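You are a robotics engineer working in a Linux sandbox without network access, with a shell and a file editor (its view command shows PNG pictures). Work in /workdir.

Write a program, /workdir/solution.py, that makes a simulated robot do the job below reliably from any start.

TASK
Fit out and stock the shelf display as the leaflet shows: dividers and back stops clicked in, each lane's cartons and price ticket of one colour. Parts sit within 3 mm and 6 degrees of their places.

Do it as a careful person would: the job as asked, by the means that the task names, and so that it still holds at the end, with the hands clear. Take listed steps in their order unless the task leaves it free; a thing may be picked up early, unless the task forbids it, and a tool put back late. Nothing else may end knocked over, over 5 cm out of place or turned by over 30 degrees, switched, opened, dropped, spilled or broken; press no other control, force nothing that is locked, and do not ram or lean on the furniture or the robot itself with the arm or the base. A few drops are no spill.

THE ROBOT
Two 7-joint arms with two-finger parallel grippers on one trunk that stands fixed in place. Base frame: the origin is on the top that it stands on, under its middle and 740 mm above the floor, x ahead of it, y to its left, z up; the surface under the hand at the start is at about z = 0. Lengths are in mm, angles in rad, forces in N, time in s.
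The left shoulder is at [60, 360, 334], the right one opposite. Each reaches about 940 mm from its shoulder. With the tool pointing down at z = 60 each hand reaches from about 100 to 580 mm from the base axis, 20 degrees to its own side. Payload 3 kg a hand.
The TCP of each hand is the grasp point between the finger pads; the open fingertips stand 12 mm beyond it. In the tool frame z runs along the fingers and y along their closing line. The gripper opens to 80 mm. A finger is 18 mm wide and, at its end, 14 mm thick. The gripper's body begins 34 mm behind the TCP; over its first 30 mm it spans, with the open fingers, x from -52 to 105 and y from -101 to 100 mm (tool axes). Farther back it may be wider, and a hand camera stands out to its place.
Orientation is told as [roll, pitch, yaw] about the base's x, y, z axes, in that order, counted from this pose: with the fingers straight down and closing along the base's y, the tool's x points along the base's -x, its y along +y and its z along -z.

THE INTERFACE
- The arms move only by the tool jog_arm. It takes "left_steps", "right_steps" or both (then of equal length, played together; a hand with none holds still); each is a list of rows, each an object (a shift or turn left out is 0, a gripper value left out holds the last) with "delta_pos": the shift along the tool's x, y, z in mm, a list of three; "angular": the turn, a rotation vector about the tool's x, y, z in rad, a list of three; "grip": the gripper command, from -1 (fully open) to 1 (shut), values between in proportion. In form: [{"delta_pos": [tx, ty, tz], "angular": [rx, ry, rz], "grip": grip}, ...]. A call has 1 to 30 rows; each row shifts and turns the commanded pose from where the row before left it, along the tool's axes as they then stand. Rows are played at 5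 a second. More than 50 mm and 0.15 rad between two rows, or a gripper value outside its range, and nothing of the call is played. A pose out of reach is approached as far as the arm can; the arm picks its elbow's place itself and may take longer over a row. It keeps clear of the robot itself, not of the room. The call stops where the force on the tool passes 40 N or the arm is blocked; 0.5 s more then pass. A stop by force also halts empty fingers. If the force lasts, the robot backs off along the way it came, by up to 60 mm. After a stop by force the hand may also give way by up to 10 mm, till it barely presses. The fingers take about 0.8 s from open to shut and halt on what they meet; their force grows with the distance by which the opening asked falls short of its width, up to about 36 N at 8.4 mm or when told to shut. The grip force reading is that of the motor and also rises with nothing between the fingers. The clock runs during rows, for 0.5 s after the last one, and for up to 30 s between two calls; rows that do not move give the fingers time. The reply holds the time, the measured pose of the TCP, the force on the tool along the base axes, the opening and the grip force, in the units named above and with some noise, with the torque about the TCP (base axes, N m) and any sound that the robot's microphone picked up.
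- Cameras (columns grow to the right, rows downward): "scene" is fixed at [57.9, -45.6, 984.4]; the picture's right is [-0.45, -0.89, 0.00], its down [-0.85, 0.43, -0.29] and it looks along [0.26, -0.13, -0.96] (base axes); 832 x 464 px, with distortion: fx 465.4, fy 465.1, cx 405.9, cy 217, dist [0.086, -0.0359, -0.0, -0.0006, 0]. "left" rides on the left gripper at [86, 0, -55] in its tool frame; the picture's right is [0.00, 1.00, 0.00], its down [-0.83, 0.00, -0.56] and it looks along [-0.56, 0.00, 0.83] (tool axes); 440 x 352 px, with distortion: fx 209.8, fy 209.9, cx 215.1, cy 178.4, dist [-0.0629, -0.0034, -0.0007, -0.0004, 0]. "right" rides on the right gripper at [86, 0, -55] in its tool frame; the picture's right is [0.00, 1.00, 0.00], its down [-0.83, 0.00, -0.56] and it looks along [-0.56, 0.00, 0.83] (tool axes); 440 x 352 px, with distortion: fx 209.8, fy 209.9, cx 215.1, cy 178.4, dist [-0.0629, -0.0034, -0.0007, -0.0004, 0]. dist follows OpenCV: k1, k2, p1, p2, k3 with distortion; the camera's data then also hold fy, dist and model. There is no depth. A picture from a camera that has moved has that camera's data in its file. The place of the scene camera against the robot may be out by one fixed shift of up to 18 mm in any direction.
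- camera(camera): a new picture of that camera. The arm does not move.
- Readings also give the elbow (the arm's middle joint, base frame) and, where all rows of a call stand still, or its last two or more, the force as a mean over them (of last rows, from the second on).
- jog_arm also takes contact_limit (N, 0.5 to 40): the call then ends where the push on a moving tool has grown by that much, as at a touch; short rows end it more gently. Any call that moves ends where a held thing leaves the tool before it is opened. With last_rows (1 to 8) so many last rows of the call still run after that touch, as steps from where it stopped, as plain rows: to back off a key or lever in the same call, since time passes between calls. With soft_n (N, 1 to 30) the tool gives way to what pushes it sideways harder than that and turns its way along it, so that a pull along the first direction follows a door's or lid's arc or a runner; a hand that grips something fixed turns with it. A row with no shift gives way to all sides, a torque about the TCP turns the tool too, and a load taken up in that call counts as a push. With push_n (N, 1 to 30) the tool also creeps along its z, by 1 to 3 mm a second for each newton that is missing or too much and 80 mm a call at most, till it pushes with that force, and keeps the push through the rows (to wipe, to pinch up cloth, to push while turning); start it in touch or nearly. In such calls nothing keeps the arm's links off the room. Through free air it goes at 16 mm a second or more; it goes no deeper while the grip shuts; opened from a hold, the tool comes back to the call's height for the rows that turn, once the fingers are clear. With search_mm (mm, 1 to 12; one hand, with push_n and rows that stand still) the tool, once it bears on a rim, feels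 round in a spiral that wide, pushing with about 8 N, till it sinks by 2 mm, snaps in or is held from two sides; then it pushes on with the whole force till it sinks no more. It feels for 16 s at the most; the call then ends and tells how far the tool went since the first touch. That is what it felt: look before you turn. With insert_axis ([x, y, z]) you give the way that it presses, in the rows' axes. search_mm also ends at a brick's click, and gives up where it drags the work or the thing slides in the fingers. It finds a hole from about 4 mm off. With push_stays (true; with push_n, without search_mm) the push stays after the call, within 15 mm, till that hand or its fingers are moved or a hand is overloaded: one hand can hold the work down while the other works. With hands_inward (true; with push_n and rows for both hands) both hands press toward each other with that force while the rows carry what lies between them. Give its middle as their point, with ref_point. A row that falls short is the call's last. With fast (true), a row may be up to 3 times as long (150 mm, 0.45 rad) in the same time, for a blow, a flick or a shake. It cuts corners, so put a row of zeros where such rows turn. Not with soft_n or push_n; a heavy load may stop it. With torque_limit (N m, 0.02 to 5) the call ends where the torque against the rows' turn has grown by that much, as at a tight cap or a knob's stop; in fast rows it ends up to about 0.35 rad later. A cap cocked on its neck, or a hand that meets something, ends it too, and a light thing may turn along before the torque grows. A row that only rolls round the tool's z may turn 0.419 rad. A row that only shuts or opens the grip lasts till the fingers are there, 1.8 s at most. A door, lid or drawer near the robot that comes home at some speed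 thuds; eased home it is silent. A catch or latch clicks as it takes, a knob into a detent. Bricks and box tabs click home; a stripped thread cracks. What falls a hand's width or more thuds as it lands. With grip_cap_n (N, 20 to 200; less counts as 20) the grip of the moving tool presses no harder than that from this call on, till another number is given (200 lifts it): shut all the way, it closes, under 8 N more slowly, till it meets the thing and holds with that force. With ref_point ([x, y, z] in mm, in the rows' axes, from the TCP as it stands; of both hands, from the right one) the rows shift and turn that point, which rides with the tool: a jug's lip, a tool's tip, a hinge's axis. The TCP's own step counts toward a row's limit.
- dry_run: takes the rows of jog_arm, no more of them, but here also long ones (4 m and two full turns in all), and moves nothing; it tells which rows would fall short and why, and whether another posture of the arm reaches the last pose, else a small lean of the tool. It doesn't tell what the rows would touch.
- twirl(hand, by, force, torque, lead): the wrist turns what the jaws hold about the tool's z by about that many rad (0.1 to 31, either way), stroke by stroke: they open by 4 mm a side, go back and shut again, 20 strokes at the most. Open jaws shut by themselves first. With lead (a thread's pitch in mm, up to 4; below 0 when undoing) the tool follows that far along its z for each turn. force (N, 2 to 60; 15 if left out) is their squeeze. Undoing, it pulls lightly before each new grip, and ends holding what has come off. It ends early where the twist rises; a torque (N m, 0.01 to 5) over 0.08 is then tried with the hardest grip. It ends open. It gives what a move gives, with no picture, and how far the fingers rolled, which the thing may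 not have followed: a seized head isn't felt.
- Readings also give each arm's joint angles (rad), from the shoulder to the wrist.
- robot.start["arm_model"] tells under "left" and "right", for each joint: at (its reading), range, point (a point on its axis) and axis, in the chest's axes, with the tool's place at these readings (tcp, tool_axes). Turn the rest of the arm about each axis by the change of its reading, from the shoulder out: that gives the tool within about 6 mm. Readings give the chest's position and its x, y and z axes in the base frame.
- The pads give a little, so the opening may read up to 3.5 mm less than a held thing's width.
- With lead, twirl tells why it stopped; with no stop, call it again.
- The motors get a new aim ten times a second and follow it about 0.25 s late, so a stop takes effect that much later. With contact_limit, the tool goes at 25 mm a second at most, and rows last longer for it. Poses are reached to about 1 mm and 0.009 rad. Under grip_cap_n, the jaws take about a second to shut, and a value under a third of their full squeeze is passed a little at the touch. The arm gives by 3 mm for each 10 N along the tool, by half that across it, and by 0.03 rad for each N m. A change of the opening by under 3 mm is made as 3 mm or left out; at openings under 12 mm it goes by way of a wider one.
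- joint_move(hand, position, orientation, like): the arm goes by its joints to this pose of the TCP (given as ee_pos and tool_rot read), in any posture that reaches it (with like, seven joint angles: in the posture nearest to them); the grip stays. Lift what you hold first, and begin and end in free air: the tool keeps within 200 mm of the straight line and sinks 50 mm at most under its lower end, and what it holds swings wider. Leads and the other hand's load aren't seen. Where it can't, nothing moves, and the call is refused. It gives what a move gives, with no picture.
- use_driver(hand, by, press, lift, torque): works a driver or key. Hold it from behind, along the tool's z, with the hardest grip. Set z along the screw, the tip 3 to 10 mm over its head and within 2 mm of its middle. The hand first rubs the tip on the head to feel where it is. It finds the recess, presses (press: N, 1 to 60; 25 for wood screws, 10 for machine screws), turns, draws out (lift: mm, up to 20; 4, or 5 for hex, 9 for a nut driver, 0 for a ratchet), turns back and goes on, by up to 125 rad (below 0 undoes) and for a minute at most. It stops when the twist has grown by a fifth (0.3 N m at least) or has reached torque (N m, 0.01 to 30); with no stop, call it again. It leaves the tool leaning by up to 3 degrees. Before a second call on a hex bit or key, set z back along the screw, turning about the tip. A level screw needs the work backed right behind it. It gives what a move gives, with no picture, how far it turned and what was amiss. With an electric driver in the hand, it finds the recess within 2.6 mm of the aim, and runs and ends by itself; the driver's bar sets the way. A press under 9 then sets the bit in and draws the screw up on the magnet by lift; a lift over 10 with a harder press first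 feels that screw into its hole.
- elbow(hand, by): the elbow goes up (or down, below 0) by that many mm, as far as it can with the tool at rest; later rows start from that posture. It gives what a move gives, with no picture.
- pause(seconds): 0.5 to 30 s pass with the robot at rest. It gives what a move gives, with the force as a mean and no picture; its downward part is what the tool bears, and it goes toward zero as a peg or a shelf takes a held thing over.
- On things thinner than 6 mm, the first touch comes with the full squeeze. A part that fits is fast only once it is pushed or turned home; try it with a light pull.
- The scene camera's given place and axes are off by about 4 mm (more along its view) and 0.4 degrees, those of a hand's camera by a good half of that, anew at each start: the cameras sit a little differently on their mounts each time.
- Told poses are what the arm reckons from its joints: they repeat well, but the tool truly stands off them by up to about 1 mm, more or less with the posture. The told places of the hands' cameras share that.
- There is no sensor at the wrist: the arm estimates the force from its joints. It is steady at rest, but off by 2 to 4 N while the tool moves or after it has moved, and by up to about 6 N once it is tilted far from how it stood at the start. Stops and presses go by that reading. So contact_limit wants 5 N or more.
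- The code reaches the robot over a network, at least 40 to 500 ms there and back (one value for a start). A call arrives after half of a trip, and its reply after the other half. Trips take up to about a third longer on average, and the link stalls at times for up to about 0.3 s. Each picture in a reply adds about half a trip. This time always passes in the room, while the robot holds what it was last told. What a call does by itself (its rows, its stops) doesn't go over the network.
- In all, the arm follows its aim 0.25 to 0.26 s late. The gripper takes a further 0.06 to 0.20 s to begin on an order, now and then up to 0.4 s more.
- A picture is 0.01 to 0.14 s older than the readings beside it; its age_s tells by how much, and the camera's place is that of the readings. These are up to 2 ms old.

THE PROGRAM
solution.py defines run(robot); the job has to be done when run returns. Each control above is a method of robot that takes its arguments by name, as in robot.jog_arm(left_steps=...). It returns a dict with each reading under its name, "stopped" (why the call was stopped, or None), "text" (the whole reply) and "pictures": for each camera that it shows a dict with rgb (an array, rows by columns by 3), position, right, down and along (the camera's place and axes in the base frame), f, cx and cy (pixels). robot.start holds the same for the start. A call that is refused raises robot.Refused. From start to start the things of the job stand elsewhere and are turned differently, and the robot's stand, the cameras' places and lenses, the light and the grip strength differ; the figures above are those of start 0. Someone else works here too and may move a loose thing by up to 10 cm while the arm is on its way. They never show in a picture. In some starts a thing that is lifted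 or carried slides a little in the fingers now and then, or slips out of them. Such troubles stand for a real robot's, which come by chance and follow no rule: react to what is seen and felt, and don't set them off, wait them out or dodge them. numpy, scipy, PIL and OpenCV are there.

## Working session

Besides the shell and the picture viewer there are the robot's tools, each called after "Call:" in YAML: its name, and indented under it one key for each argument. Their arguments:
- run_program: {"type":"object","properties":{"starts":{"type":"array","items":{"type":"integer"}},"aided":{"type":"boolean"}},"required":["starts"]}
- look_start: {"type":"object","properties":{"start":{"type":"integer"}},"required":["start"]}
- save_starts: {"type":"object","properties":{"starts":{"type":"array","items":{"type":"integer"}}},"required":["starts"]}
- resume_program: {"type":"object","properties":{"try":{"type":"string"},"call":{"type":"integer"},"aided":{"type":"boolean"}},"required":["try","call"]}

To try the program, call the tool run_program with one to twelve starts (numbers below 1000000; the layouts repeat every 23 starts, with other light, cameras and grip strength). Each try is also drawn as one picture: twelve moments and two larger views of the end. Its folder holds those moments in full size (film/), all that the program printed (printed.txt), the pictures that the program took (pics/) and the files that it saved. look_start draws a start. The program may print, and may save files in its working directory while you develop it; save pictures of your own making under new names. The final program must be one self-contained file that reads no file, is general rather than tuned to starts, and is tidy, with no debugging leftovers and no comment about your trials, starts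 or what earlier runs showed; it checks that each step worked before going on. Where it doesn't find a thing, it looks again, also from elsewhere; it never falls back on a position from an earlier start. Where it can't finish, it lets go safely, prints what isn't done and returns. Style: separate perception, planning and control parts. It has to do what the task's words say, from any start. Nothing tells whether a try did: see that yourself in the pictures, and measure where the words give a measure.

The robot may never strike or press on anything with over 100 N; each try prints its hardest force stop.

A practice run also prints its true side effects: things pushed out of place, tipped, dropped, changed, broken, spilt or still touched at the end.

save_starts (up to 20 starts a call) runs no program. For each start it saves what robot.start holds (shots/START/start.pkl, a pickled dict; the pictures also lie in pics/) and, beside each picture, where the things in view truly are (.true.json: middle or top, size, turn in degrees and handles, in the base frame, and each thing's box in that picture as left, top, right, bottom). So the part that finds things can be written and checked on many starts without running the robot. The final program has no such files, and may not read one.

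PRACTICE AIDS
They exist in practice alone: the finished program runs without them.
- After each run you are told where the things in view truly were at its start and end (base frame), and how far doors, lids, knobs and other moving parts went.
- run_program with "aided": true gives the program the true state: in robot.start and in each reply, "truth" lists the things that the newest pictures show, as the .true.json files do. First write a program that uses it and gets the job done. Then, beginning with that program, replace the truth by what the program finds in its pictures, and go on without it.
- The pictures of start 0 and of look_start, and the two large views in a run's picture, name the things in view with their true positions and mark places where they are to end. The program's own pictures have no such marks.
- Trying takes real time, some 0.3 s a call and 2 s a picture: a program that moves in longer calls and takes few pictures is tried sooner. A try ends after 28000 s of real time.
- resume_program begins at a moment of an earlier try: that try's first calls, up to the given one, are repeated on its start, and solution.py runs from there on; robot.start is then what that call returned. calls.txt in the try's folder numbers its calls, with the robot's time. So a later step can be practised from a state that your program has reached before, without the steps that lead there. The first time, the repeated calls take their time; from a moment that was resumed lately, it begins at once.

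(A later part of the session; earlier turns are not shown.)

```bash
cd /workdir && cat src/e_zwatch.py src/i_arms.py
```

```text
# =============================================================================
# PERCEPTION: keeping up with what moves
# =============================================================================

ENOUGH_EDGES = 30
FOUND = 0.3  # the least score of a part that is found anew
NEIGHBOURHOOD = 150.0
FREE_STANDING = [(STOP, "purple")] + [(CARTON, colour) for colour in LANE_COLOURS]


@dataclass
class Sighting(Fit):
    """A part's fit, how well the colours bear it out (0 for white parts), and a score from all the evidence."""
    tint: float
    score: float

    def is_above(self, match):
        return self.seen >= ENOUGH_EDGES and self.match >= match

    def is_below(self, match):
        return self.seen >= ENOUGH_EDGES and self.match < match

    def is_gone(self):
        return self.is_below(0.25) and self.tint <= 0


class Watch:
    """Keeps what is known of the workplace in step with new pictures."""

    def __init__(self, place):
        self.place = place

    def locate(self, part, views, doubt, free=False, lean=0.0):
        """Fits a part near its known pose; only a `free` fit changes its height and its tilt."""
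        kind, where, others = part.kind, part.pose @ pose(turn=rot_x(lean)), self.place.things([part])
        doubts = (doubt, doubt, 2 * doubt / kind.size[:2].max(), min(doubt, 4.0), *[min(doubt / 35, 0.12)] * 2)
        count = 6 if free else 3
        for _ in range(4 if free else 1):
            found = fit(part.edges, kind.boxes, where, views, doubts[:count], ALL_MOVES[:count], others)
            where, is_steady = found.pose, not differ(kind, where, found.pose, 1.0, 0.03)
            if is_steady:
                break
        where = right_way_up(views, part, where, others)
        tint = 0.0 if part.colour == "white" else agreement(views, kind, part.colour, where, others)
        trust = 0.64 if part.colour == "white" else ramp(tint, 0, 0.5)
        return Sighting(where, found.match, found.seen, tint, trust * found.match * found.seen / (found.seen + 60))

    def review(self, part, views, doubt=1.5):
        """A sighting of a part as it is thought to rest, unless it is seen much better in some other way."""
        near = self.locate(part, views, doubt)
        leans = (0.0, -0.2, 0.2) if part.kind in (FENCE, TICKET) and is_upright(part.pose) else (0.0,)
        far = [self.locate(part, views, 2.5 if lean else 5.0, True, lean) for lean in leans]
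        far = [one for one in far if one.is_above(near.match + 0.15) and self.place.could_rest(part, one.pose)]
        return max(far, key=lambda one: one.match, default=near)

    def _settled(self, kind, where):
        """The pose in which the part rests squarely on what is under it, if that is near."""
        rest, middle = kind.rest_of(where), apply(where, kind.middle)
        square = flat_pose(0, 0, yaw_of(where @ inverse(rest)), self.place.floor_at(middle) or 0.0) @ rest
        square = shifted(square, (middle - apply(square, kind.middle)) * (1, 1, 0))
        return where if differ(kind, where, square, 1.8, 0.06) else square

    def locate_board(self, board, views, doubt):
        """A board's pose as these pictures give it, its height included; None if they show that it is not there."""
        place, where, fixed = self.place, self.place.boards[board], self.place.fixtures(board)
        if board is not BASE and not fixed:
            return where
        model, others = place.model(board), place.things([board] + fixed)
        near, far = (fit(*model, where, views, (by, by, by / 120, 0.8), LEVEL_MOVES, others) for by in (1.5, doubt))
        found = far if far.match > 1.15 * near.match else near
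        if found.seen < 2 * ENOUGH_EDGES:
            return where
        if found.match < 0.3:
            return None
        place.move(board, found.pose)
        return found.pose

    def _find_board(self, board, views):
        """Looks all over for a board that someone has moved; a holder is known by the coloured parts in its clips."""
        place, before = self.place, self.place.boards[board]
        if board is BASE:
            return find_base(views)
        guesses = [where @ like @ inverse(part.pose) @ before for part in place.fixtures(board) if part.colour != "white"
                   for _, where in find_loose(views, part.kind, part.colour, part.kind.rests[:1], place.holder_height, Boxes())
                   for like in part.kind.likenesses]
        return find_holder(place.model(board), [guess for guess in guesses
                                                if np.all(np.array(apart(before, guess)) < (150, 1.5))], views)

    def locate_held(self, part, held, view, lead):
        """A part's pose in the tool's frame. It counts as having slid down if that matches better by `lead`."""
        (x, y, z), tcp, where = view.tool[:3, :3].T, view.tool[:3, 3], view.tool @ held
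        others = self.place.things()

        def fitted(guess, direction, shift, turn):
            moves = np.array([[*direction, 0, 0, 0], [0, 0, 0, *y], [*np.cross(y, direction), 0, 0, 0], [*y, 0, 0, 0],
                              [0, 0, 0, *x], [0, 0, 0, *z]])
            doubts = (shift, turn, 0.9, 0.8, 0.012, 0.012)
            return fit(part.edges, part.kind.boxes, guess, [view], doubts, moves, others, tcp)

        still = fitted(where, unit(np.cross(y, apply(where, part.kind.middle) - view.eye)), 1.5, 0.02)
        if still.seen < ENOUGH_EDGES:
            return held
        down = unit(y * y[2] - Z)
        slid = [fitted(shifted(where, by * down), down, 4.0, 0.15) for by in (3, 10, 17)]
        slid = [one for one in slid if one.seen >= ENOUGH_EDGES and one.match > still.match + lead
                and part.kind.boxes.at(one.pose).distance(apply(view.tool, PAD_POINTS)).min() < 0]
        return inverse(view.tool) @ max(slid, key=lambda one: one.match, default=still).pose

    def locate_offered(self, part, where, view, giving):
        """The pose of a part that the other hand holds out."""
        return fit(part.edges, part.kind.boxes, where, [view], (3, 3, 0.03, 3, 0.03, 0.03), ALL_MOVES, giving).pose

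    def surprises(self, view, point):
        """Spots near a point where a picture misses a free-standing part, or shows one where none is known."""
        place = self.place
        spots = [part.middle() for part in place.parts if (part.kind, part.colour) in FREE_STANDING and not part.seat
                 and is_near(part.middle(), point) and self.locate(part, [view], 4.0).is_gone()]
        known = Boxes.joined(part.boxes() for part in place.parts).grown(6.0)
        rest = view.without(known)
        known += (LEAFLET_BOXES.at(place.leaflet) + BASE_BULK.at(place.base) + FOOT_ROOM).grown(15.0)
        for _, colour in FREE_STANDING:
            patches = cv2.morphologyEx((rest.votes(colour) > 0.8).astype(np.uint8), cv2.MORPH_OPEN, np.ones((7, 7)))
            _, _, stats, centres = cv2.connectedComponentsWithStats(patches)
            for area, centre in zip(stats[1:, cv2.CC_STAT_AREA], centres[1:]):
                spot = view.at_height(centre, 30.0)
                size = area * (np.linalg.norm(spot - view.eye) / view.focal[0]) ** 2
                if (size > 700 and is_near(spot, point) and place.is_open_ground(spot)
                        and not known.blocks(view.eye, spot[None])[0]):
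                    spots.append(spot)
        return spots

    def update(self, views, point):
        """Goes by pictures from several sides of a point: finds the boards and the parts there anew."""
        place = self.place
        for board, before in list(place.boards.items()):
            if self.locate_board(board, views, 8.0) is None and (where := self._find_board(board, views)) is not None:
                place.move(board, where)
                place.homes[board] = place.boards[board] @ inverse(before) @ place.homes[board]
        sightings = {part: self.review(part, views, 6.0 if part.is_loose() else 1.5)
                     for part in place.parts if is_near(part.middle(), point, 90.0)}
        for part, found in sightings.items():
            if found.is_above(0.45):
                self._accept(part, found.pose)
        doubtful = {part: found for part, found in sightings.items()
                    if found.is_gone() or found.is_below(0.45) and not part.seat and part.colour != "white"}
        unseen = [part for part in place.parts if (part.kind, part.colour) in FREE_STANDING and not part.seat
                  and not (part in sightings and sightings[part].seen >= ENOUGH_EDGES)]
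        for part in self._search(views, doubtful, unseen):
            if part in doubtful and doubtful[part].is_gone() and doubtful[part].is_below(0.15):
                place.lose(part)

    def _accept(self, part, where):
        """Notes a part where it is seen; a carton that stands well within an open seat counts as seated."""
        place = self.place
        if part.seat and not has_strayed(part.kind, part.pose, where, part.kind.clicks):
            return
        place.note(part, self._settled(part.kind, where))
        for seat in place.open_seats(SEATS):
            home = place.base @ seat.pose
            if part.kind is CARTON and part in place.candidates(seat) and not differ(CARTON, home, where, 1.8, 0.06):
                place.note(part, home, seat)

    def _search(self, views, doubtful, unseen):
        """Looks for lost, doubtful and unseen parts wherever no other is known; returns those that were not found."""
        place, sought = self.place, self.place.lost + list(doubtful) + unseen
        for kind, colour in sorted({(part.kind, part.colour) for part in sought}, key=lambda one: (-one[0].size.sum(), one[1])):
            owners = [part for part in sought if (part.kind, part.colour) == (kind, colour)]
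            may_have_fallen = any(part not in unseen for part in owners)
            for score, where in Watch(place.without(doubtful))._strangers(views, kind, colour, may_have_fallen)[:len(owners)]:
                part = min(owners, key=lambda one: misplacement(kind, one.pose, where)[0] + 500 * (one in unseen))
                if score > max(1.3 * doubtful[part].score if part in doubtful else 0.0, FOUND + 0.1 * (part in unseen)):
                    owners.remove(part)
                    sought.remove(part)
                    self._accept(part, where)
        return sought

    def _strangers(self, views, kind, colour, may_have_fallen):
        """Scores and poses of the parts of a kind that the pictures show besides the known ones, the surest first."""
        place = self.place
        alike = Boxes.joined(part.boxes() for part in place.parts if part.colour == colour).grown(2.0)
        masked = [view.without(alike + LEAFLET_TILES.at(place.leaflet) if colour == "white" else alike) for view in views]
        flat = [where for _, where in find_loose(masked, kind, colour, kind.rests, place.floor_at, place.things())[:4]]
        found = [self.review(Part(kind, colour, where), views) for where in flat + place.sockets(kind) * may_have_fallen]
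        for spot in likely_spots(masked, colour, place.is_open_ground(MAP_POINTS)) if may_have_fallen else ():
            found += [self.locate(Part(kind, colour, where), views, 4.0, free=True)
                      for where in tumbled_poses(masked, kind, colour, spot, place.solid())]
        stranger = Part(kind, colour, None)
        return separate([(one.score, one.pose) for one in found
                         if place.could_rest(stranger, one.pose) and place.is_open_ground(apply(one.pose, kind.middle))], kind)


def right_way_up(views, part, where, others):
    """A block's outline leaves open which end is its top: the upper one, unless its print tells otherwise."""
    kind = part.kind
    if len(kind.likenesses) == 1:
        return where
    lead = print_lead(views, kind, part.colour, where, others) if kind.heading and abs(where[2, 2]) < 0.9 else where[2, 2]
    return where @ kind.upside_down if lead < -0.02 else where


def is_near(spot, point, more=0.0):
    return np.linalg.norm((spot - point)[:2]) < NEIGHBOURHOOD + more


def has_strayed(kind, home, where, is_rough=False):
    """Whether a part that is seen at this pose has left its place; one that stands straight in its socket is right."""
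    return differ(kind, home, where, 4.2 if kind.rim or is_rough else 2.7, 0.14 if is_rough else 0.095)


def differ(kind, a, b, distance, angle):
    """Whether two poses of a part lie farther apart than this."""
    return bool(np.any(np.array(misplacement(kind, a, b)) > (distance, angle)))


# =============================================================================
# CONTROL: moving through free space and looking round
# =============================================================================

SURVEY_HEIGHT = 410.0
LONGEST_HOP = 520.0


class NoWay(Setback):
    pass


class Arms:
    """Moves one arm at a time round what is known of the workplace."""

    def __init__(self, rig, place):
        self.rig, self.place = rig, place
        self.hold = self.felt_at = None
        self.rng = np.random.default_rng(0)

    def load(self):
        """The boxes of the part that a hand holds."""
        return self.hold.boxes().at(self.rig.tool(self.hold.hand)) if self.hold else Boxes()

    def is_gripping(self, hand, grasp):
        return max(grasp.width - 4.0, 1.0) < self.rig.opening(hand) < grasp.span + 2.5

    def take_hold(self, hold):
        self.hold, self.felt_at = hold, self.rig.tool(hold.hand) @ hold.pose

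    def check_hold(self):
        """Notes where the held part has got to, or that it has slipped out."""
        hold = self.hold
        if hold and not self.is_gripping(hold.hand, hold.grasp):
            self.drop_hold("slipped out of the fingers")
        if hold:
            self.take_hold(hold)

    def drop_hold(self, why):
        """The held part counts as lost, halfway along its way since it was last felt."""
        hold, self.hold = self.hold, None
        hold.part.pose = between(self.felt_at, self.rig.tool(hold.hand) @ hold.pose, 0.5)
        self.place.lose(hold.part)
        raise Setback(f"the {hold.part.name} {why}", hold.part.middle())

    def look(self, hand):
        """A picture in which a held part is blanked out."""
        return self.rig.look(hand).without(self.load().grown(1.0))

    def space(self, hand, height=TALLEST_PART, other=None):
        """The room for an arm that is to stay above a height."""
        obstacles, load = self.place.room(height) + self.place.things(fine=False), None
        if self.hold and self.hold.hand == hand:
            load = spheres_round(self.hold.boxes())
        elif other is None:
            obstacles += self.load()
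        return Space(hand, obstacles, self.rig.joints(other_hand(hand)) if other is None else other, load)

    def go(self, hand, joints):
        """Goes to a posture, keeping above the parts as far as the way's two ends allow."""
        space, ends = self.space(hand), np.array([self.rig.joints(hand), joints])
        lowest = (sphere_places(hand, ends, space.load)[..., 2] - space.radius)[:, space.link >= 2].min()
        way = self.space(hand, np.clip(lowest - 15, 0, TALLEST_PART)).way(*ends, self.rng)
        if way is None:
            raise NoWay(f"the {hand} arm finds no free way")
        for goal in way:
            start = self.rig.joints(hand)
            count = int(np.ceil(np.linalg.norm((goal - start) * JOINT_SWEEP) / LONGEST_HOP))
            for k in range(count):
                self._hop(hand, start + (goal - start) * (k + 1) / count)
                self.check_hold()

    def _hop(self, hand, joints, halvings=2):
        """One move by the joints; if that is refused, shorter ones, and in the end rows of the tool."""
        start = self.rig.joints(hand)
        if self.rig.hop(hand, joints):
            return
        if halvings:
            self._hop(hand, (start + joints) / 2, halvings - 1)
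            self._hop(hand, joints, halvings - 1)
            return
        self.rig.jog(hand, *[tool_pose(hand, q) for q in np.linspace(start, joints, 5)[1:]], step=15)
        if np.linalg.norm((self.rig.joints(hand) - joints) * JOINT_SWEEP) > 150:
            raise NoWay(f"the {hand} arm does not reach a posture")

    def rise(self, hand, height):
        """Draws the hand straight up, as far as that is within easy reach."""
        tool, joints = self.rig.aim[hand], self.rig.joints(hand)
        for _ in range(int(np.ceil((height - tool[2, 3]) / 20))):
            joints, reached = follow(hand, joints, shifted(tool, 20 * Z))
            if not reached or limit_margin(joints) < 0.03:
                break
            tool = shifted(tool, 20 * Z)
        if tool is not self.rig.aim[hand]:
            self.rig.jog(hand, tool, step=20)

    def park(self, hand):
        if np.abs(self.rig.joints(hand) - PARKED).max() > 0.15:
            self.rise(hand, TALLEST_PART + 50)
            self.go(hand, PARKED)

    def look_from(self, hands, cameras):
        """A picture from the first of the camera poses that one of the hands can take, or None."""
        spaces = [self.space(hand, other=PARKED) for hand in hands]
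        for camera, space in itertools.product(cameras, spaces):
            hand = space.hand
            joints, cost = space.rated_postures([camera @ inverse(self.rig.mount[hand])], margin=15)
            if len(joints) and cost[0] < 4:
                with contextlib.suppress(NoWay):
                    self.park(other_hand(hand))
                    self.rise(hand, TALLEST_PART + 50)
                    effort = np.linalg.norm((joints - self.rig.joints(hand)) * JOINT_SWEEP, axis=1) / 1000
                    self.go(hand, joints[np.argmin(cost + effort)])
                    if self.rig.opening(hand) < 60 and not (self.hold and self.hold.hand == hand):
                        self.rig.set_fingers(hand, FULL_OPENING)
                    return self.look(hand)
        return None

    def look_round(self, point, distance, headings):
        """Pictures of a spot on the bench from several sides."""
        hands, point = nearest_hands(point[1]), np.array([*point[:2], 30.0])
        views = [self.look_from(hands, cameras_round(point, distance, heading)) for heading in headings]
        return [view for view in views if view]

    def sweep(self, columns):
        """Pictures of the bench from high up: along each column from the near side and from the far side."""
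        views = []
        for hand in HANDS:
            mine = [y for y in columns if nearest_hands(y)[0] == hand]
            for x, y, heading in [(250, y, 0.0) for y in mine] + [(540, y, np.pi) for y in mine[::-1]]:
                cameras = [camera_pose((x + shift, y, SURVEY_HEIGHT), heading + turn, 0.35)
                           for shift in (0, 50, -50) for turn in (0, 0.4, -0.4)]
                views.append(self.look_from([hand], cameras))
        return [view for view in views if view]


def nearest_hands(y):
    return HANDS if y > -60 else HANDS[::-1]
```

```bash
cd /workdir && cat dev/load.py dev/hook.py dev/trace.py dev/build.sh; ls dev; ls | head -50
```

```text
import glob,pickle,sys,time,json
_src=''.join(open(f).read() for f in sorted(glob.glob('/workdir/src/*.py')))
open('/tmp/_all.py','w').write(_src)
exec(compile(_src,'/tmp/_all.py','exec'))
np.set_printoptions(precision=2,suppress=True,linewidth=170)
def rundir(run): return glob.glob(f'/workdir/runs/{run:03d}_*')[0] if isinstance(run,int) else f'/workdir/runs/{run[0]:03d}_start{run[1]}'
def log(run): return pickle.load(open(rundir(run)+'/log.pkl','rb'))
def startof(run): return int(rundir(run).split('start')[-1].split('_')[0])
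def shots(run):
    S=pickle.load(open(rundir(run)+'/shots.pkl','rb'))
    for s in S:
        if s['rgb'].ndim<3: s['rgb']=cv2.imdecode(s['rgb'],1)
    return S
def start(s): return pickle.load(open(f'/workdir/shots/{s}/start.pkl','rb'))
def toolof(rd,h): return pose(rd[h+'_ee_pos'],Rotation.from_euler('xyz',rd[h+'_tool_rot']).as_matrix()@TOOL_DOWN)
class _R: pass
def rigof(st):
    r=_R(); r.start=st; return Rig(r)
def viewsof(run,calib=True,S=None,ncal=10):
    S=shots(run) if S is None else S
    if isinstance(run,int) and run<10: g=rigof(start(startof(run)))
    else: g=rigof({**S[0]['read'],'pictures':{'left':S[0],'right':S[1]}})
    V=[]
    for s in S:
        if s['cam']=='scene': continue
        g.reply=s['read']; v=g.view(s['cam'],s); v.truth=s['truth']; v.tag=s.get('tag'); v.call=s.get('call'); V.append(v)
    if calib:
        for h in HANDS:
            W=[v for v in V[:ncal] if v.hand==h and v.opening>60]
            if W: g.mount[h]=rough_mount(W[0],g.told_mount[h])
        g.mount=calibrate([v for v in V[:ncal] if v.opening>60],g.mount,[])
        for v in V: v.mount_at(g.mount[v.hand])
    return g,V
def save(ims,cols,name='/tmp/v.png'):
    ims=list(ims)
    H=max(i.shape[0] for i in ims);W=max(i.shape[1] for i in ims)
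    ims=[np.pad(i,((0,H-i.shape[0]),(0,W-i.shape[1]),(0,0))) for i in ims]
    while len(ims)%cols: ims.append(np.zeros_like(ims[0]))
    cv2.imwrite(name,np.vstack([np.hstack(ims[i:i+cols]) for i in range(0,len(ims),cols)])[:,:,::-1])
def draw(v,trs=(),sc=3,crop=None,gain=1.3,text=None):
    im=cv2.resize((np.clip(v.rgb/255*gain,0,1)**.8*255).astype(np.uint8),None,fx=sc,fy=sc,interpolation=cv2.INTER_CUBIC)
    for t in trs:
        for p,m in zip(t.pixel,t.matched()):
            cv2.circle(im,tuple(np.round(((p+.5)*sc-.5)*16).astype(int)),16 if sc>1.5 else 8,(0,255,0) if m>.4 else (255,0,0),-1,cv2.LINE_AA,4)
    if crop: im=im[int(max(crop[2],0)*sc):int(crop[3]*sc),int(max(crop[0],0)*sc):int(crop[1]*sc)]
    im=np.ascontiguousarray(im[::-1,::-1])
    if text is not None: cv2.putText(im,str(text),(4,16),0,.5,(255,255,0),1,cv2.LINE_AA)
    return im
def P(T): return None if T is None else np.array([*T[:3,3],np.degrees(yaw_of(T)),np.degrees(np.arccos(min(T[2,2],1)))]).round(1)
def D(T): return np.array([*T[:3,3],*np.degrees(rotvec_of(T[:3,:3]))]).round(2)
def layout(n):
    d=pickle.load(open(f'/workdir/dev/lay/{n}.pkl','rb')); W=Workplace(); K={k.name:k for k in (DIVIDER,STOP,FENCE,CARTON,TICKET,HEADER)}
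    W.__dict__.update(_boards(d)); W.parts=[Part(K[k],c,T) for k,c,T in d['parts']]; return W
def _boards(d):
    d=dict(d); B={b.name:b for b in (BASE,RACK,TRAY)}
    if 'boards' in d:
        for k in ('boards','homes'): d[k]={B[n]:T for n,T in d[k].items()}
    else:
        d['boards']={b:d.pop(n) for n,b in B.items()}; d['homes']=dict(d['boards']); d.pop('base_home',None)
    return d
def filled(W,seats):
    for seat in seats:
        W=W.without(W.candidates(seat)[:1]); W.parts.append(Part(seat.kind,seat.colour(W.lanes),W.base@seat.pose,seat))
    return W
KINDS={k.name:k for k in (DIVIDER,STOP,FENCE,CARTON,TICKET,HEADER)}
def states(run): return pickle.load(open(rundir(run)+'/states.pkl','rb'))
def placeof(state):
    W=Workplace(); d=_boards(state['place'])
    for key in('parts','lost'): d[key]=[Part(KINDS[k],c,T,None if s is None else SEATS[s]) for k,c,T,s in d[key]]
    W.__dict__.update(d); return W
class Run:
    """lazy views of a traced run, by call number"""
    def __init__(s,run):
        s.S=pickle.load(open(rundir(run)+'/shots.pkl','rb')); s.st=states(run); s.by={x['call']:x for x in s.S[2:]}
        a=[dict(x,rgb=cv2.imdecode(x['rgb'],1)) for x in s.S[:2]]
        s.rig=rigof({**a[0]['read'],'pictures':{'left':a[0],'right':a[1]}}); s.rig.mount=s.st[min(s.st)]['mount']; s.first=a
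        s.trace=open(rundir(run)+'/trace.txt').read().split('\n')
    def view(s,call):
        x=s.by[call]; s.rig.reply=x['read']; v=s.rig.view(x['cam'],dict(x,rgb=cv2.imdecode(x['rgb'],1))); v.truth=x['truth']; v.call=call; return v
    def calls(s,a,b): return [c for c in s.by if a<=c<=b]
    def place(s,call): return placeof(s.st[max(k for k in s.st if k<=call)])
def truepose(t,kind): return pose(np.array(t['centre'])-kind.middle,rot_z(np.radians(t['yaw'])))
def overlay(v,part,where,others=Boxes(),**k):
    return draw(v,[Traces(v,part.edges.at(where),others+part.kind.boxes.at(where),3)],**k)
TN={'divider':'divider','back stop':'stop','fence':'fence','carton':'carton','ticket':'ticket','header':'header'}
def case(name):
    d=pickle.load(open(f'/workdir/dev/cases/{name}.pkl','rb'))
    a=[dict(x,rgb=cv2.imdecode(x['rgb'],1)) for x in d['first']]
    rig=rigof({**a[0]['read'],'pictures':{'left':a[0],'right':a[1]}}); rig.mount=d['state']['mount']; V=[]
    for x in d['shots']:
        rig.reply=x['read']; v=rig.view(x['cam'],dict(x,rgb=cv2.imdecode(x['rgb'],1))); v.call=x['call']; V.append(v)
    W=placeof(d['state']); odd=[]
    for t in d['truth'].values():
        ks=[k for k,v in TN.items() if v in t['name']]
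        if ks and t['centre'][2]<130 and min([np.linalg.norm(p.middle()-t['centre']) for p in W.parts if p.kind.name==ks[0]] or [999])>6: odd.append((KINDS[ks[0]],np.array(t['centre']),t['tilt'],t['yaw']))
    return W,V,d['point'],odd,list(d['truth'].values())
def cropat(v,pt,r=45,sc=3,trs=(),text=None):
    c=np.clip(v.pixels(np.array(pt,float)),r,np.array(v.rgb.shape[1::-1])-r).astype(int)
    return draw(v,trs,sc=sc,crop=(c[0]-r,c[0]+r,c[1]-r,c[1]+r),text=text)


import pickle as _pk, time as _tm, traceback as _tb
np.set_printoptions(precision=1,suppress=True,linewidth=170)
class _Rec:
    def __init__(s,r):
        s._r=r; s.start=r.start; s.Refused=r.Refused; s.last=r.start; s.shots=[]; s.n=0; s.log=[]; s.truth=r.start.get('truth')
        if not all(h in (r.start.get('pictures') or {}) for h in HANDS):
            s.start=s.last=dict(r.pause(seconds=0.5)); s.start['pictures']={h:r.camera(camera=h)['pictures'][h] for h in HANDS}; s.n=3
        for h in HANDS: s._keep(h,s.start)
    def _keep(s,c,r):
        d=dict(r['pictures'][c]); d['rgb']=cv2.imencode('.png',d['rgb'])[1]; d.update(cam=c,truth=r.get('truth'),call=s.n,tag=TAG[0],read={k:v for k,v in s.last.items() if k not in('pictures','truth')}); s.shots.append(d)
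    def __getattr__(s,k):
        f=getattr(s._r,k)
        def g(**a):
            try: r=f(**a)
            except s.Refused as e: print('refused',s.n,k,str(e)[:200],np.round(a.get('like',0),2)); raise
            s.n+=1
            if k=='camera': s._keep(a['camera'],r); s.truth=r.get('truth')
            elif k!='dry_run': s.last=r; s.log.append((s.n,k,a,{k:v for k,v in r.items() if k not in('pictures','truth')}))
            return r
        return g
TAG=['']
_run=run
def run(robot):
    rec=_Rec(robot); t0=_tm.time(); c0=_tm.process_time()
    try: _run(rec)
    except _Cap: _print('CAPPED')
    except Exception: _print(_tb.format_exc()[-700:])
    finally:
        _pk.dump(rec.shots,open('shots.pkl','wb')); _pk.dump(rec.log,open('log.pkl','wb')); _print('real %.0f cpu %.0f sim %.0f calls %d setbacks %d open %d mem %d'%(_tm.time()-t0,_tm.process_time()-c0,rec.last['t'],rec.n,len(_SB),len(_LEFT),__import__('resource').getrusage(0).ru_maxrss//1024))


# ---- development tracing (not part of the final program) ----
import pickle as _pk
def _P(T): return np.array([*T[:3,3],np.degrees(yaw_of(T)),np.degrees(np.arccos(min(T[2,2],1)))]).round(1)
def _D(T): return np.array([*T[:3,3],*np.degrees(rotvec_of(T[:3,:3]))]).round(1)
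_LOG=open('trace.txt','w'); _J=[None]; _STATES={}
def note(*a):
    r=_J[0].rig.robot if _J[0] else None
    print(f"{r.n:4d} {r.last['t']:6.1f}" if r else '',*a,file=_LOG,flush=True)
_KINDS={k.name:k for k in (DIVIDER,STOP,FENCE,CARTON,TICKET,HEADER)}
_TN={'divider':'divider','back stop':'stop','fence':'fence','carton':'carton','ticket':'ticket','header':'header'}
def _truth(part,where,reach=150):
    T=[t for t in (_J[0].rig.robot.truth or []) if _TN.get(part.kind.name,'base') in t['name']]
    m=apply(where,part.kind.middle)
    if not T: return ''
    t=min(T,key=lambda t:np.linalg.norm(np.array(t['centre'])-m)); d=np.array(t['centre'])-m
    if np.linalg.norm(d)>reach: return ''
    dy=(t['yaw']-np.degrees(yaw_of(where))+90)%180-90
    return f"| true {d.round(1)} dyaw {dy:.0f} tilt {t.get('tilt')}/{np.degrees(np.arccos(min(where[2,2],1))):.0f}"
def _wrap(cls,name,after=None,before=None):
    f=getattr(cls,name)
    def g(self,*a,**k):
        m=before(self,*a,**k) if before else None
        r=f(self,*a,**k)
        if after: after(self,m,r,*a,**k)
        return r
    setattr(cls,name,g)
def _acc(a): return f"{a.hand} c{a.cost:.1f} w{a.grasp.width:.0f} o{a.opening:.1f} tip{apply(a.grasp.tool,(0,0,12)).round(0)} lean{np.degrees(np.arccos(min(1,-a.tools[-1][2,2]))):.0f} n{len(a.tools)} h{a.height:.0f} q{a.joints[0].round(1)}"
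def _state():
    j=_J[0]; d=dict(j.place.__dict__)
    for key in('parts','lost'): d[key]=[(p.kind.name,p.colour,p.pose,SEATS.index(p.seat) if p.seat else None) for p in d[key]]
    for key in('boards','homes'): d[key]={b.name:T for b,T in d[key].items()}
    _STATES[j.rig.robot.n]=dict(place=d,mount=j.rig.mount); _pk.dump(_STATES,open('states.pkl','wb'))
def _carry(self,c,*a):
    _state(); TAG[0]=c.source.part.name
    note(f"CARRY {c.source.part.name} {_P(c.source.where)} -> {_P(c.target.where)} {'seat' if c.target.seat else 'rest'} {'HANDOVER' if c.handover else ''} cost {c.cost:.1f}\n      take {_acc(c.take)}\n      leave {_acc(c.leave)}")
_wrap(Handler,'carry',before=_carry); _wrap(Handler,'drag',before=_carry); _wrap(Handler,'rake',before=_carry)
_wrap(Job,'__init__',after=lambda s,m,r,*a:_J.__setitem__(0,s))
_wrap(Job,'look_again',before=lambda s,p:(_state(),note('LOOK AGAIN',p.round(),[q.name for q in s.place.lost])))
_wrap(Job,"search",before=lambda s,p:(_state(),note("SEARCH",[q.name for q in s.place.lost])))
_wrap(Watch,"update",before=lambda s,v,p:(_state(),note("  UPDATE",len(v),p.round())))
_wrap(Job,'survey',after=lambda s,m,r:note('SURVEYED',s.place.lanes,len(s.place.parts),_P(s.place.base)))
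_wrap(Watch,'locate',before=lambda s,p,*a,**k:p.pose,after=lambda s,m,r,p,v,doubt,*a,**k:(doubt!=4.0 or r.is_gone()) and p in s.place.parts and not _QUIET[0] and note(f"  locate{doubt:.0f}{'F' if k.get('free') else ''} {p.name} {_P(m)[:2]} {_D(inverse(m)@r.pose)} m{r.match:.2f} n{r.seen} t{r.tint:.1f} v{len(v)}",_truth(p,r.pose)))
_QUIET=[0]
def _rev(s,m,r,p,v,*a):
    _QUIET[0]=0
    if p in s.place.parts and (len(v)==1 or r.match<.5 or differ(p.kind,p.pose,r.pose,1.5,.04)): note(f"  review {p.name}{'*'*bool(p.seat)} {_P(p.pose)[:2]} {_D(inverse(p.pose)@r.pose)} m{r.match:.2f} n{r.seen} t{r.tint:.1f} v{len(v)}",_truth(p,r.pose))
_wrap(Watch,'review',before=lambda *a:_QUIET.__setitem__(0,1),after=_rev)
_wrap(Watch,'_find_board',after=lambda s,m,r,b,*a:note('  FIND',b.name,None if r is None else _P(r),_LAST[0]))
_wrap(Watch,'locate_board',before=lambda s,b,*a:s.place.boards[b],after=lambda s,m,r,b,*a:note('  '+b.name,None if r is None else _D(inverse(m)@r),_LAST[0]))
_wrap(Watch,'locate_held',after=lambda s,m,r,p,h,v,*a:note('  held',_D(r@inverse(h)),_LAST[1:],_truth(p,v.tool@r)))
_wrap(Watch,'locate_offered',after=lambda s,m,r,p,w,*a:note('  offered',_D(inverse(w)@r),_LAST[0],_truth(p,r)))
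_wrap(Watch,'update',before=lambda s,*a:{p:(p.pose,p.seat,p in s.place.lost) for p in s.place.parts+s.place.lost},after=lambda s,m,r,*a:[note('  CHANGED',p.name,_P(p.pose),'lost' if p in s.place.lost else 'unseated' if o[1] and not p.seat else '',_truth(p,p.pose)) for p,o in m.items() if (p in s.place.lost)!=o[2] or p.seat is not o[1] or differ(p.kind,p.pose,o[0],3,.1)])
_wrap(Watch,'surprises',after=lambda s,m,r,*a:r and note('  SURPRISE',np.round(r).tolist()))
_wrap(Handler,'leave',before=lambda s,st,a:s.arms.hold.tries and note('  RELEAVE',_P(st.where),_acc(a)))
_wrap(Setback,'__init__',after=lambda s,m,r,*a:(note('SETBACK',a[0]),_SB.append(a[0])))
_fit=fit; _LAST=['','']
def fit(*a,**k):
    r=_fit(*a,**k); _LAST[:]=[f'm{r.match:.2f} n{r.seen}',*_LAST[1:][-3:],round(float(r.match),2)]; return r
_GOAL=[None]
_wrap(Handler,'_insert',before=lambda s,t,st:_GOAL.__setitem__(0,(t[-1],st)),after=lambda s,m,r,*a:_GOAL.__setitem__(0,None))
def _jog(s,m,r,h,*a,**k):
    st=(s.reply['stopped'] or '').replace('stopped in ','').replace('the force on the tool changed by as much as was asked; the commanded pose now lies on the row\'s line, as far along as the tool got','touch')
    extra=[x for x in s.reply['text'].split('chest axes')[-1].split('\n')[1:] if x.startswith('heard')]
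    if _GOAL[0]:
        g,station=_GOAL[0]; e=station.where[:3,:3].T@(s.tool(h)[:3,3]-g[:3,3])
        if e[2]<station.rim+3 or st: note('   ins',e.round(1),s.force(h),{x:y for x,y in k.items() if x in('push_n','search_mm')} or '',st,extra or '')
    elif st or extra: note('   jog',s.tool(h)[:3,3],s.force(h),st,extra or '')
_wrap(Rig,'jog',after=_jog)
_wrap(Rig,'set_fingers',after=lambda s,m,r,h,o,**k:(o==0 or s.reply['stopped']) and note('  shut',s.opening(h),s.reply[h+'_gripper_force'],s.force(h),s.reply['stopped'] or ''))
_print=print
def print(*a,**k):
    if 'file' in k: return _print(*a,**k)
    if str(a[0]).startswith('Not done'): _LEFT.append(a[0])
    if not isinstance(a[0],Setback): note('PRINT',*a)
_LEFT=[]; _SB=[]
class _Cap(Exception): pass
def _att(s,*a):
    if len(_SB)>_CAP[0]: raise _Cap()
_CAP=[14]
_wrap(Job,'attempt',before=_att)
def restore(job,state):
    d=dict(state['place'])
    for key in('parts','lost'): d[key]=[Part(_KINDS[k],c,T,None if s is None else SEATS[s]) for k,c,T,s in d[key]]
    for key in('boards','homes'): d[key]={b:d[key][b.name] for b in (BASE,RACK,TRAY)}
    job.place.__dict__.update(d); job.rig.mount=state['mount']
#!/bin/bash
# build.sh [extra.py ...]  -> development build with tracing
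cd /workdir; cat src/*.py dev/trace.py "$@" dev/hook.py > solution.py; python3 -m py_compile solution.py && echo built
alarms.py
build.sh
calls.py
cam.py
cases
drop.py
dry.py
embed.py
ev.sh
evalcases.py
expA.py
expB.py
expC.py
feas.py
fing.py
geo.pkl
geo.py
heldset.py
hook.py
ins.py
jumps.py
k0.py
kin.py
lay
load.py
map.py
mcdrop.py
mcrake.py
mkcases.py
mock.py
p16.py
p17.py
p18.py
p19.py
p20.py
p23.py
p29.py
plan.py
plancase.py
probe2.py
probe_lib.py
sb.sh
sub.py
survey0.py
survey1.py
t1.py
t2.py
t3.py
touch.py
tr.py
trace.py
tx.sh
view.py
why.py
__pycache__
dev
pics
runs
shots
solution.py
src
start0
```

```bash
cd /workdir && dev/tx.sh 32 7 225 335 | cut -c1-200 | head -70; echo ------; dev/tx.sh 32 21 455 540 | cut -c1-200 | head -50
```

```text
 227 437.3 held [-0 0 0.1 -0.1 -0.2 0.] [0.42, 0.41, 0.37, 0.18] 
 227 437.3 base [0.3 0.1 -0.6 0 0 0.] m0.71 n784
 230 440.6 ins [-0.2 0.8 8.2] [-1.2 -0.9 -1.3] 
 231 442.4 ins [0.4 0 1.4] [-1.1 1.3 2.] row 6 (left hand): touch 
 232 445.0 ins [0.6 0 0.9] [-2.6 3.7 10.1] {'push_n': 10} 
 233 447.6 ins [-0.1 0.2 -0.2] [-2.2 6.6 16.9] {'push_n': 18} ['heard: snap']
 237 451.0 review back stop* [339.2 -205.3] [0.3 -0.2 0 0 0 0.2] m0.47 n104 t1.0 v1 
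 239 456.0 CARRY back stop [181.4 -569.5 17 97 90.] -> [416 -2 17 90 90.] rest cost 14.3
 take right c2.1 w36 o50.0 tip[0 4 3.] lean30 n2 h140 q[-0.5 -0.6 -0.3 2.9 -0.6 1.2 -0.5]
 leave right c1.2 w36 o50.0 tip[0 4 3.] lean30 n2 h140 q[0.4 0.3 0.3 2 0.2 1.3 0.6]
 247 480.2 locate5 back stop [181.4 -569.5] [-0.7 0 -1.3 0 -1.1 -0.] m0.59 n189 t1.0 v1 
 247 480.2 locate5 back stop [181.4 -569.5] [-0.7 0 -1.3 0 -1.1 -0.] m0.59 n189 t1.0 v1 
 249 487.2 locate3 back stop [180.2 -570.3] [-0 0 0.7 0 0.3 0.] m0.00 n183 t-1.0 v1 
 249 487.2 SETBACK the back stop is not seen where it was
 251 492.2 LOOK AGAIN [209 -567 17.] []
 264 508.0 UPDATE 3 [209 -567 17.]
 264 508.0 base [-0.7 -0.1 0.6 0 0 -0.2] m0.64 n1207
 264 508.0 rack [0 0 0 0 0 0.] m0.43 n7
 264 508.0 tray [0.6 -0.1 0.1 0 0 0.] m0.77 n1280
 264 508.0 review back stop [180.2 -570.3] [2.3 0 -1 0 -5.4 -0.] m0.01 n667 t-1.0 v3 
 264 508.0 CHANGED back stop [94.3 -552.2 17 97.2 90.] 
 264 508.0 CARRY back stop [94.3 -552.2 17 97.2 90.] -> [115.5 -573.4 17 97.2 90.] rest cost 8.6
 take right c3.1 w0 o14.0 tip[-0 24 4.] lean52 n2 h140 q[-0.4 -0.6 -0.4 2.9 -0.7 1.6 -0.3]
 leave right c1.4 w0 o14.0 tip[-0 24 4.] lean52 n2 h140 q[-0.6 -0.4 -0.1 2.9 -0.6 1.5 -0.4]
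 269 543.9 locate5 back stop [94.3 -552.2] [-0.5 0 -0.3 -0 0.4 0.] m0.62 n142 t1.0 v1 
 269 543.9 locate5 back stop [94.3 -552.2] [-0.5 0 -0.3 -0 0.4 0.] m0.62 n142 t1.0 v1 
 270 545.8 shut 0.0 18.2 [1.4 1.4 -0.7] 
 273 555.9 jog [109.5 -551.1 45.8] [1 -1.5 1.] row 6 (right hand): touch 
 278 565.0 locate8 back stop [116.4 -573.6] [6.4 0 -3 -0 0.8 0.] m0.10 n142 t-0.2 v1 
 278 565.0 SETBACK the back stop is not seen where it was
 278 565.0 LOOK AGAIN [145 -570 17.] []
 288 582.4 PRINT refused 288 joint_move it found no way there; nothing moved [-1.9 -1.3 -0.2 2.6 -0.4 1.3 -0.2]
 297 594.7 UPDATE 3 [145 -570 17.]
 297 594.7 base [-0 0.1 -0.1 0 0 0.1] m0.66 n533
 297 594.7 rack [0 0 0 0 0 0.] m0.00 n0
 297 594.7 tray [0.1 -0.1 0.3 0 0 -0.] m0.74 n1318
 297 594.7 review back stop [116.4 -573.6] [4.8 0 -1.8 0 4.1 0.] m0.07 n640 t-0.3 v3 
 297 594.7 CHANGED back stop [93.3 -551.7 17 96.5 90.] 
 297 594.7 SEARCH []
 302 631.3 UPDATE 2 [122 -548 17.]
 302 631.3 base [0 0 0 0 0 0.] m0.72 n20
 302 631.3 rack [0 0 0 0 0 0.] m0.00 n0
 302 631.3 tray [-0.2 0.1 -0.1 0 0 0.] m0.71 n556
 302 631.3 CARRY back stop [94 -551.9 17 97.3 90.] -> [115.2 -573.2 17 97.3 90.] rest cost 8.7
 take right c3.2 w0 o14.0 tip[-0 24 5.] lean52 n2 h140 q[-0.4 -0.6 -0.4 3 -0.7 1.6 -0.3]
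 leave right c1.4 w0 o14.0 tip[-0 24 5.] lean52 n2 h140 q[-0.6 -0.4 -0.1 2.9 -0.6 1.5 -0.4]
 307 667.5 locate5 back stop [94 -551.9] [-0.3 0 -0.7 0 -0.7 -0.] m0.60 n142 t1.0 v1 
 307 667.5 locate5 back stop [94 -551.9] [-0.3 0 -0.7 0 -0.7 -0.] m0.60 n142 t1.0 v1 
 308 669.4 shut 0.0 19.0 [1.4 1.6 0.6] 
 311 679.5 jog [108.6 -551.5 47.] [1.8 -0.7 0.4] row 7 (right hand): touch 
 316 688.5 locate8 back stop [115.4 -572.] [5.1 0 1.1 0 -0 -0.] m0.10 n142 t-0.3 v1 
 316 688.5 SETBACK the back stop is not seen where it was
 316 688.5 LOOK AGAIN [144 -569 17.] []
 329 706.0 UPDATE 3 [144 -569 17.]
 329 706.0 base [-0.4 0.1 0.3 0 0 -0.1] m0.60 n445
 329 706.0 rack [0 0 0 0 0 0.] m0.00 n0
 329 706.0 tray [0.2 -0.3 0.1 0 0 0.] m0.75 n1251
 329 706.0 review back stop [115.4 -572.] [3.2 0 -1.8 0 6.2 0.] m0.10 n671 t-0.3 v3 
 329 706.0 CHANGED back stop [93.2 -551.8 17 96.3 90.] 
 329 706.0 SEARCH []
 334 742.5 UPDATE 2 [122 -549 17.]
 334 742.5 base [0 0 0 0 0 0.] m0.38 n19
 334 742.5 rack [0 0 0 0 0 0.] m0.00 n0
 334 742.5 tray [-0.2 0.3 0.1 0 0 -0.1] m0.72 n558
 334 742.5 CARRY fence [250.1 -331.6 8 -89.2 0.] -> [241.1 -72.2 7 90 0.] seat cost 4.9
 take left c1.8 w44 o58.0 tip[0 5 30.] lean8 n2 h140 q[0.5 1.1 1.2 1.3 -0.8 1.3 -1.5]
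 leave left c1.0 w44 o47.2 tip[0 5 30.] lean8 n2 h140 q[1.1 -0.1 0.1 2.5 -0.2 0.7 1.4]
------
 460 963.6 UPDATE 3 [264 -327 89.]
 460 963.6 base [-0.1 0.6 0.3 0 0 -0.2] m0.65 n3329
 460 963.6 rack [0 0 0 0 0 0.] m0.70 n26
 460 963.6 tray [0.5 0.1 -0.1 0 0 -0.1] m0.73 n503
 460 963.6 CHANGED fence [231.3 -277.9 3.8 -13.1 72.4] | true [-1 0.2 -0.5] dyaw 0 tilt 71/72
 460 963.6 CARRY fence [231.3 -277.9 3.8 -13.1 72.4] -> [201.3 -277.9 3.8 -13.1 72.4] rest cost 4.6
 take left c0.8 w0 o14.0 tip[16 -1 36.] lean0 n2 h140 q[0.8 0.5 0.5 1.8 -0.3 0.9 1.4]
 leave left c1.8 w0 o14.0 tip[16 -1 36.] lean0 n2 h140 q[0.9 0.4 0.4 1.9 -0.2 0.9 1.5]
 463 989.3 locate5 fence [231.3 -277.9] [-0.5 0.1 0.5 -0 0.3 -0.1] m0.94 n104 t0.0 v1 | true [-0.8 -0.4 -0.5] dyaw 0 tilt 71/72
 463 989.3 locate5 fence [231.3 -277.9] [-0.5 0.1 0.5 -0 0.3 -0.1] m0.94 n104 t0.0 v1 | true [-0.8 -0.4 -0.5] dyaw 0 tilt 71/72
 464 991.4 shut 0.0 23.5 [0.8 -0.3 -1.8] 
 467 1001.7 jog [253.8 -247.9 26.4] [-0.7 0.5 1.3] row 7 (left hand): touch 
 472 1011.0 locate8 fence [201.7 -277.6] [5.5 1.8 4.2 0.1 -1.2 0.4] m0.37 n104 t0.0 v1 | true [21.4 -5.3 -3.5] dyaw -2 tilt 88/72
 472 1011.0 locate8 fence [201.7 -277.6] [5.5 1.8 4.2 0.1 -1.2 0.4] m0.37 n104 t0.0 v1 | true [21.4 -5.3 -3.5] dyaw -2 tilt 88/72
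 472 1011.0 CARRY fence [208.2 -274.5 3.8 -12.2 72.4] -> [260.6 -153.2 7 -93.4 0.] rest cost 10.8
 take left c2.3 w44 o49.0 tip[0 2 18.] lean20 n2 h140 q[0.9 0.4 0.4 2.2 -0.1 0.3 -0.4]
 leave left c1.6 w44 o58.0 tip[0 2 18.] lean52 n2 h140 q[1.6 0.2 -0.2 2.3 -1.2 0.9 -0.8]
 476 1043.6 locate5 fence [208.2 -274.5] [0.8 1.3 3.8 0.2 -2.6 0.8] m0.14 n95 t0.0 v1 | true [20.7 -9.2 -3.5] dyaw -4 tilt 88/72
 476 1043.6 SETBACK the fence is not seen where it was
 476 1043.6 LOOK AGAIN [212 -257 9.] []
 488 1066.6 UPDATE 3 [212 -257 9.]
 488 1066.6 base [-0.2 -0.1 0.4 0 0 0.1] m0.69 n4221
 488 1066.6 rack [0 0 0 0 0 0.] m0.34 n6
 488 1066.6 tray [0 -0.1 0 0 0 -0.] m0.59 n528
 488 1066.6 review fence [208.2 -274.5] [3.8 0.1 -0.5 -13.9 1.2 -1.] m0.37 n291 t0.0 v3 | true [16.8 -4.7 0.9] dyaw -0 tilt 88/86
 488 1066.6 CARRY fence [208.2 -274.5 3.8 -12.2 72.4] -> [260.5 -153.1 7 -93.3 0.] rest cost 15.5
 take left c2.3 w44 o49.0 tip[0 2 18.] lean20 n2 h140 q[0.9 0.4 0.4 2.2 -0.1 0.3 -0.4]
 leave left c1.6 w44 o58.0 tip[0 2 18.] lean52 n2 h140 q[1.6 0.2 -0.2 2.3 -1.2 0.9 -0.8]
 493 1102.7 locate5 fence [208.2 -274.5] [1.6 1.4 3.9 0.3 -4.5 1.4] m0.12 n95 t0.0 v1 | true [20.5 -9.2 -3.5] dyaw -6 tilt 88/72
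 493 1102.7 SETBACK the fence is not seen where it was
 493 1102.7 LOOK AGAIN [212 -257 9.] []
 503 1121.0 UPDATE 3 [212 -257 9.]
 503 1121.0 base [0.1 -0.2 0.5 0 0 -0.] m0.65 n4311
 503 1121.0 rack [0 0 0 0 0 0.] m0.78 n28
 503 1121.0 tray [-0.6 0 0.1 0 0 -0.1] m0.63 n509
 503 1121.0 review fence [208.2 -274.5] [7.8 0.1 -0.7 -15.5 1.6 -2.9] m0.40 n312 t0.0 v3 | true [12.8 -3.7 1.2] dyaw 0 tilt 88/88
 503 1121.0 CARRY fence [208.2 -274.5 3.8 -12.2 72.4] -> [264.1 -87.3 7 -93.3 0.] rest cost 17.4
 take right c4.1 w44 o58.0 tip[0 -1 19.] lean20 n3 h140 q[0.7 -0.2 0.4 2.8 2.4 -0.5 0.5]
 leave right c2.7 w44 o58.0 tip[0 -1 19.] lean52 n3 h140 q[0.7 -0.2 0.5 2.8 -1.4 0.8 -0.7]
 511 1164.3 locate5 fence [208.2 -274.5] [1.9 1.6 4.7 0.2 -3 1.] m0.12 n104 t0.0 v1 | true [19.5 -9.9 -3.5] dyaw -5 tilt 88/72
 511 1164.3 SETBACK the fence is not seen where it was
 511 1164.3 LOOK AGAIN [212 -257 9.] []
 526 1191.6 PRINT refused 526 joint_move it found no way there; nothing moved [0 -0.9 0 2 0 1.2 0.]
 533 1202.2 UPDATE 3 [212 -257 9.]
 533 1202.2 base [-0.1 -0.1 0.1 0 0 0.1] m0.71 n4702
 533 1202.2 rack [0 0 0 0 0 0.] m0.32 n6
 533 1202.2 tray [0.2 -0.2 0.4 0 0 0.2] m0.62 n584
 533 1202.2 review fence [208.2 -274.5] [-0.6 -0.2 -0.4 -0.1 0.9 -0.3] m0.18 n272 t0.0 v3 | true [21.8 -5 -3.5] dyaw -1 tilt 88/72
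 533 1202.2 CHANGED fence [229.1 -280.1 6.1 -13.7 89.3] | true [-0.6 -0.3 -0.3] dyaw -0 tilt 88/89
 533 1202.2 SEARCH []
```

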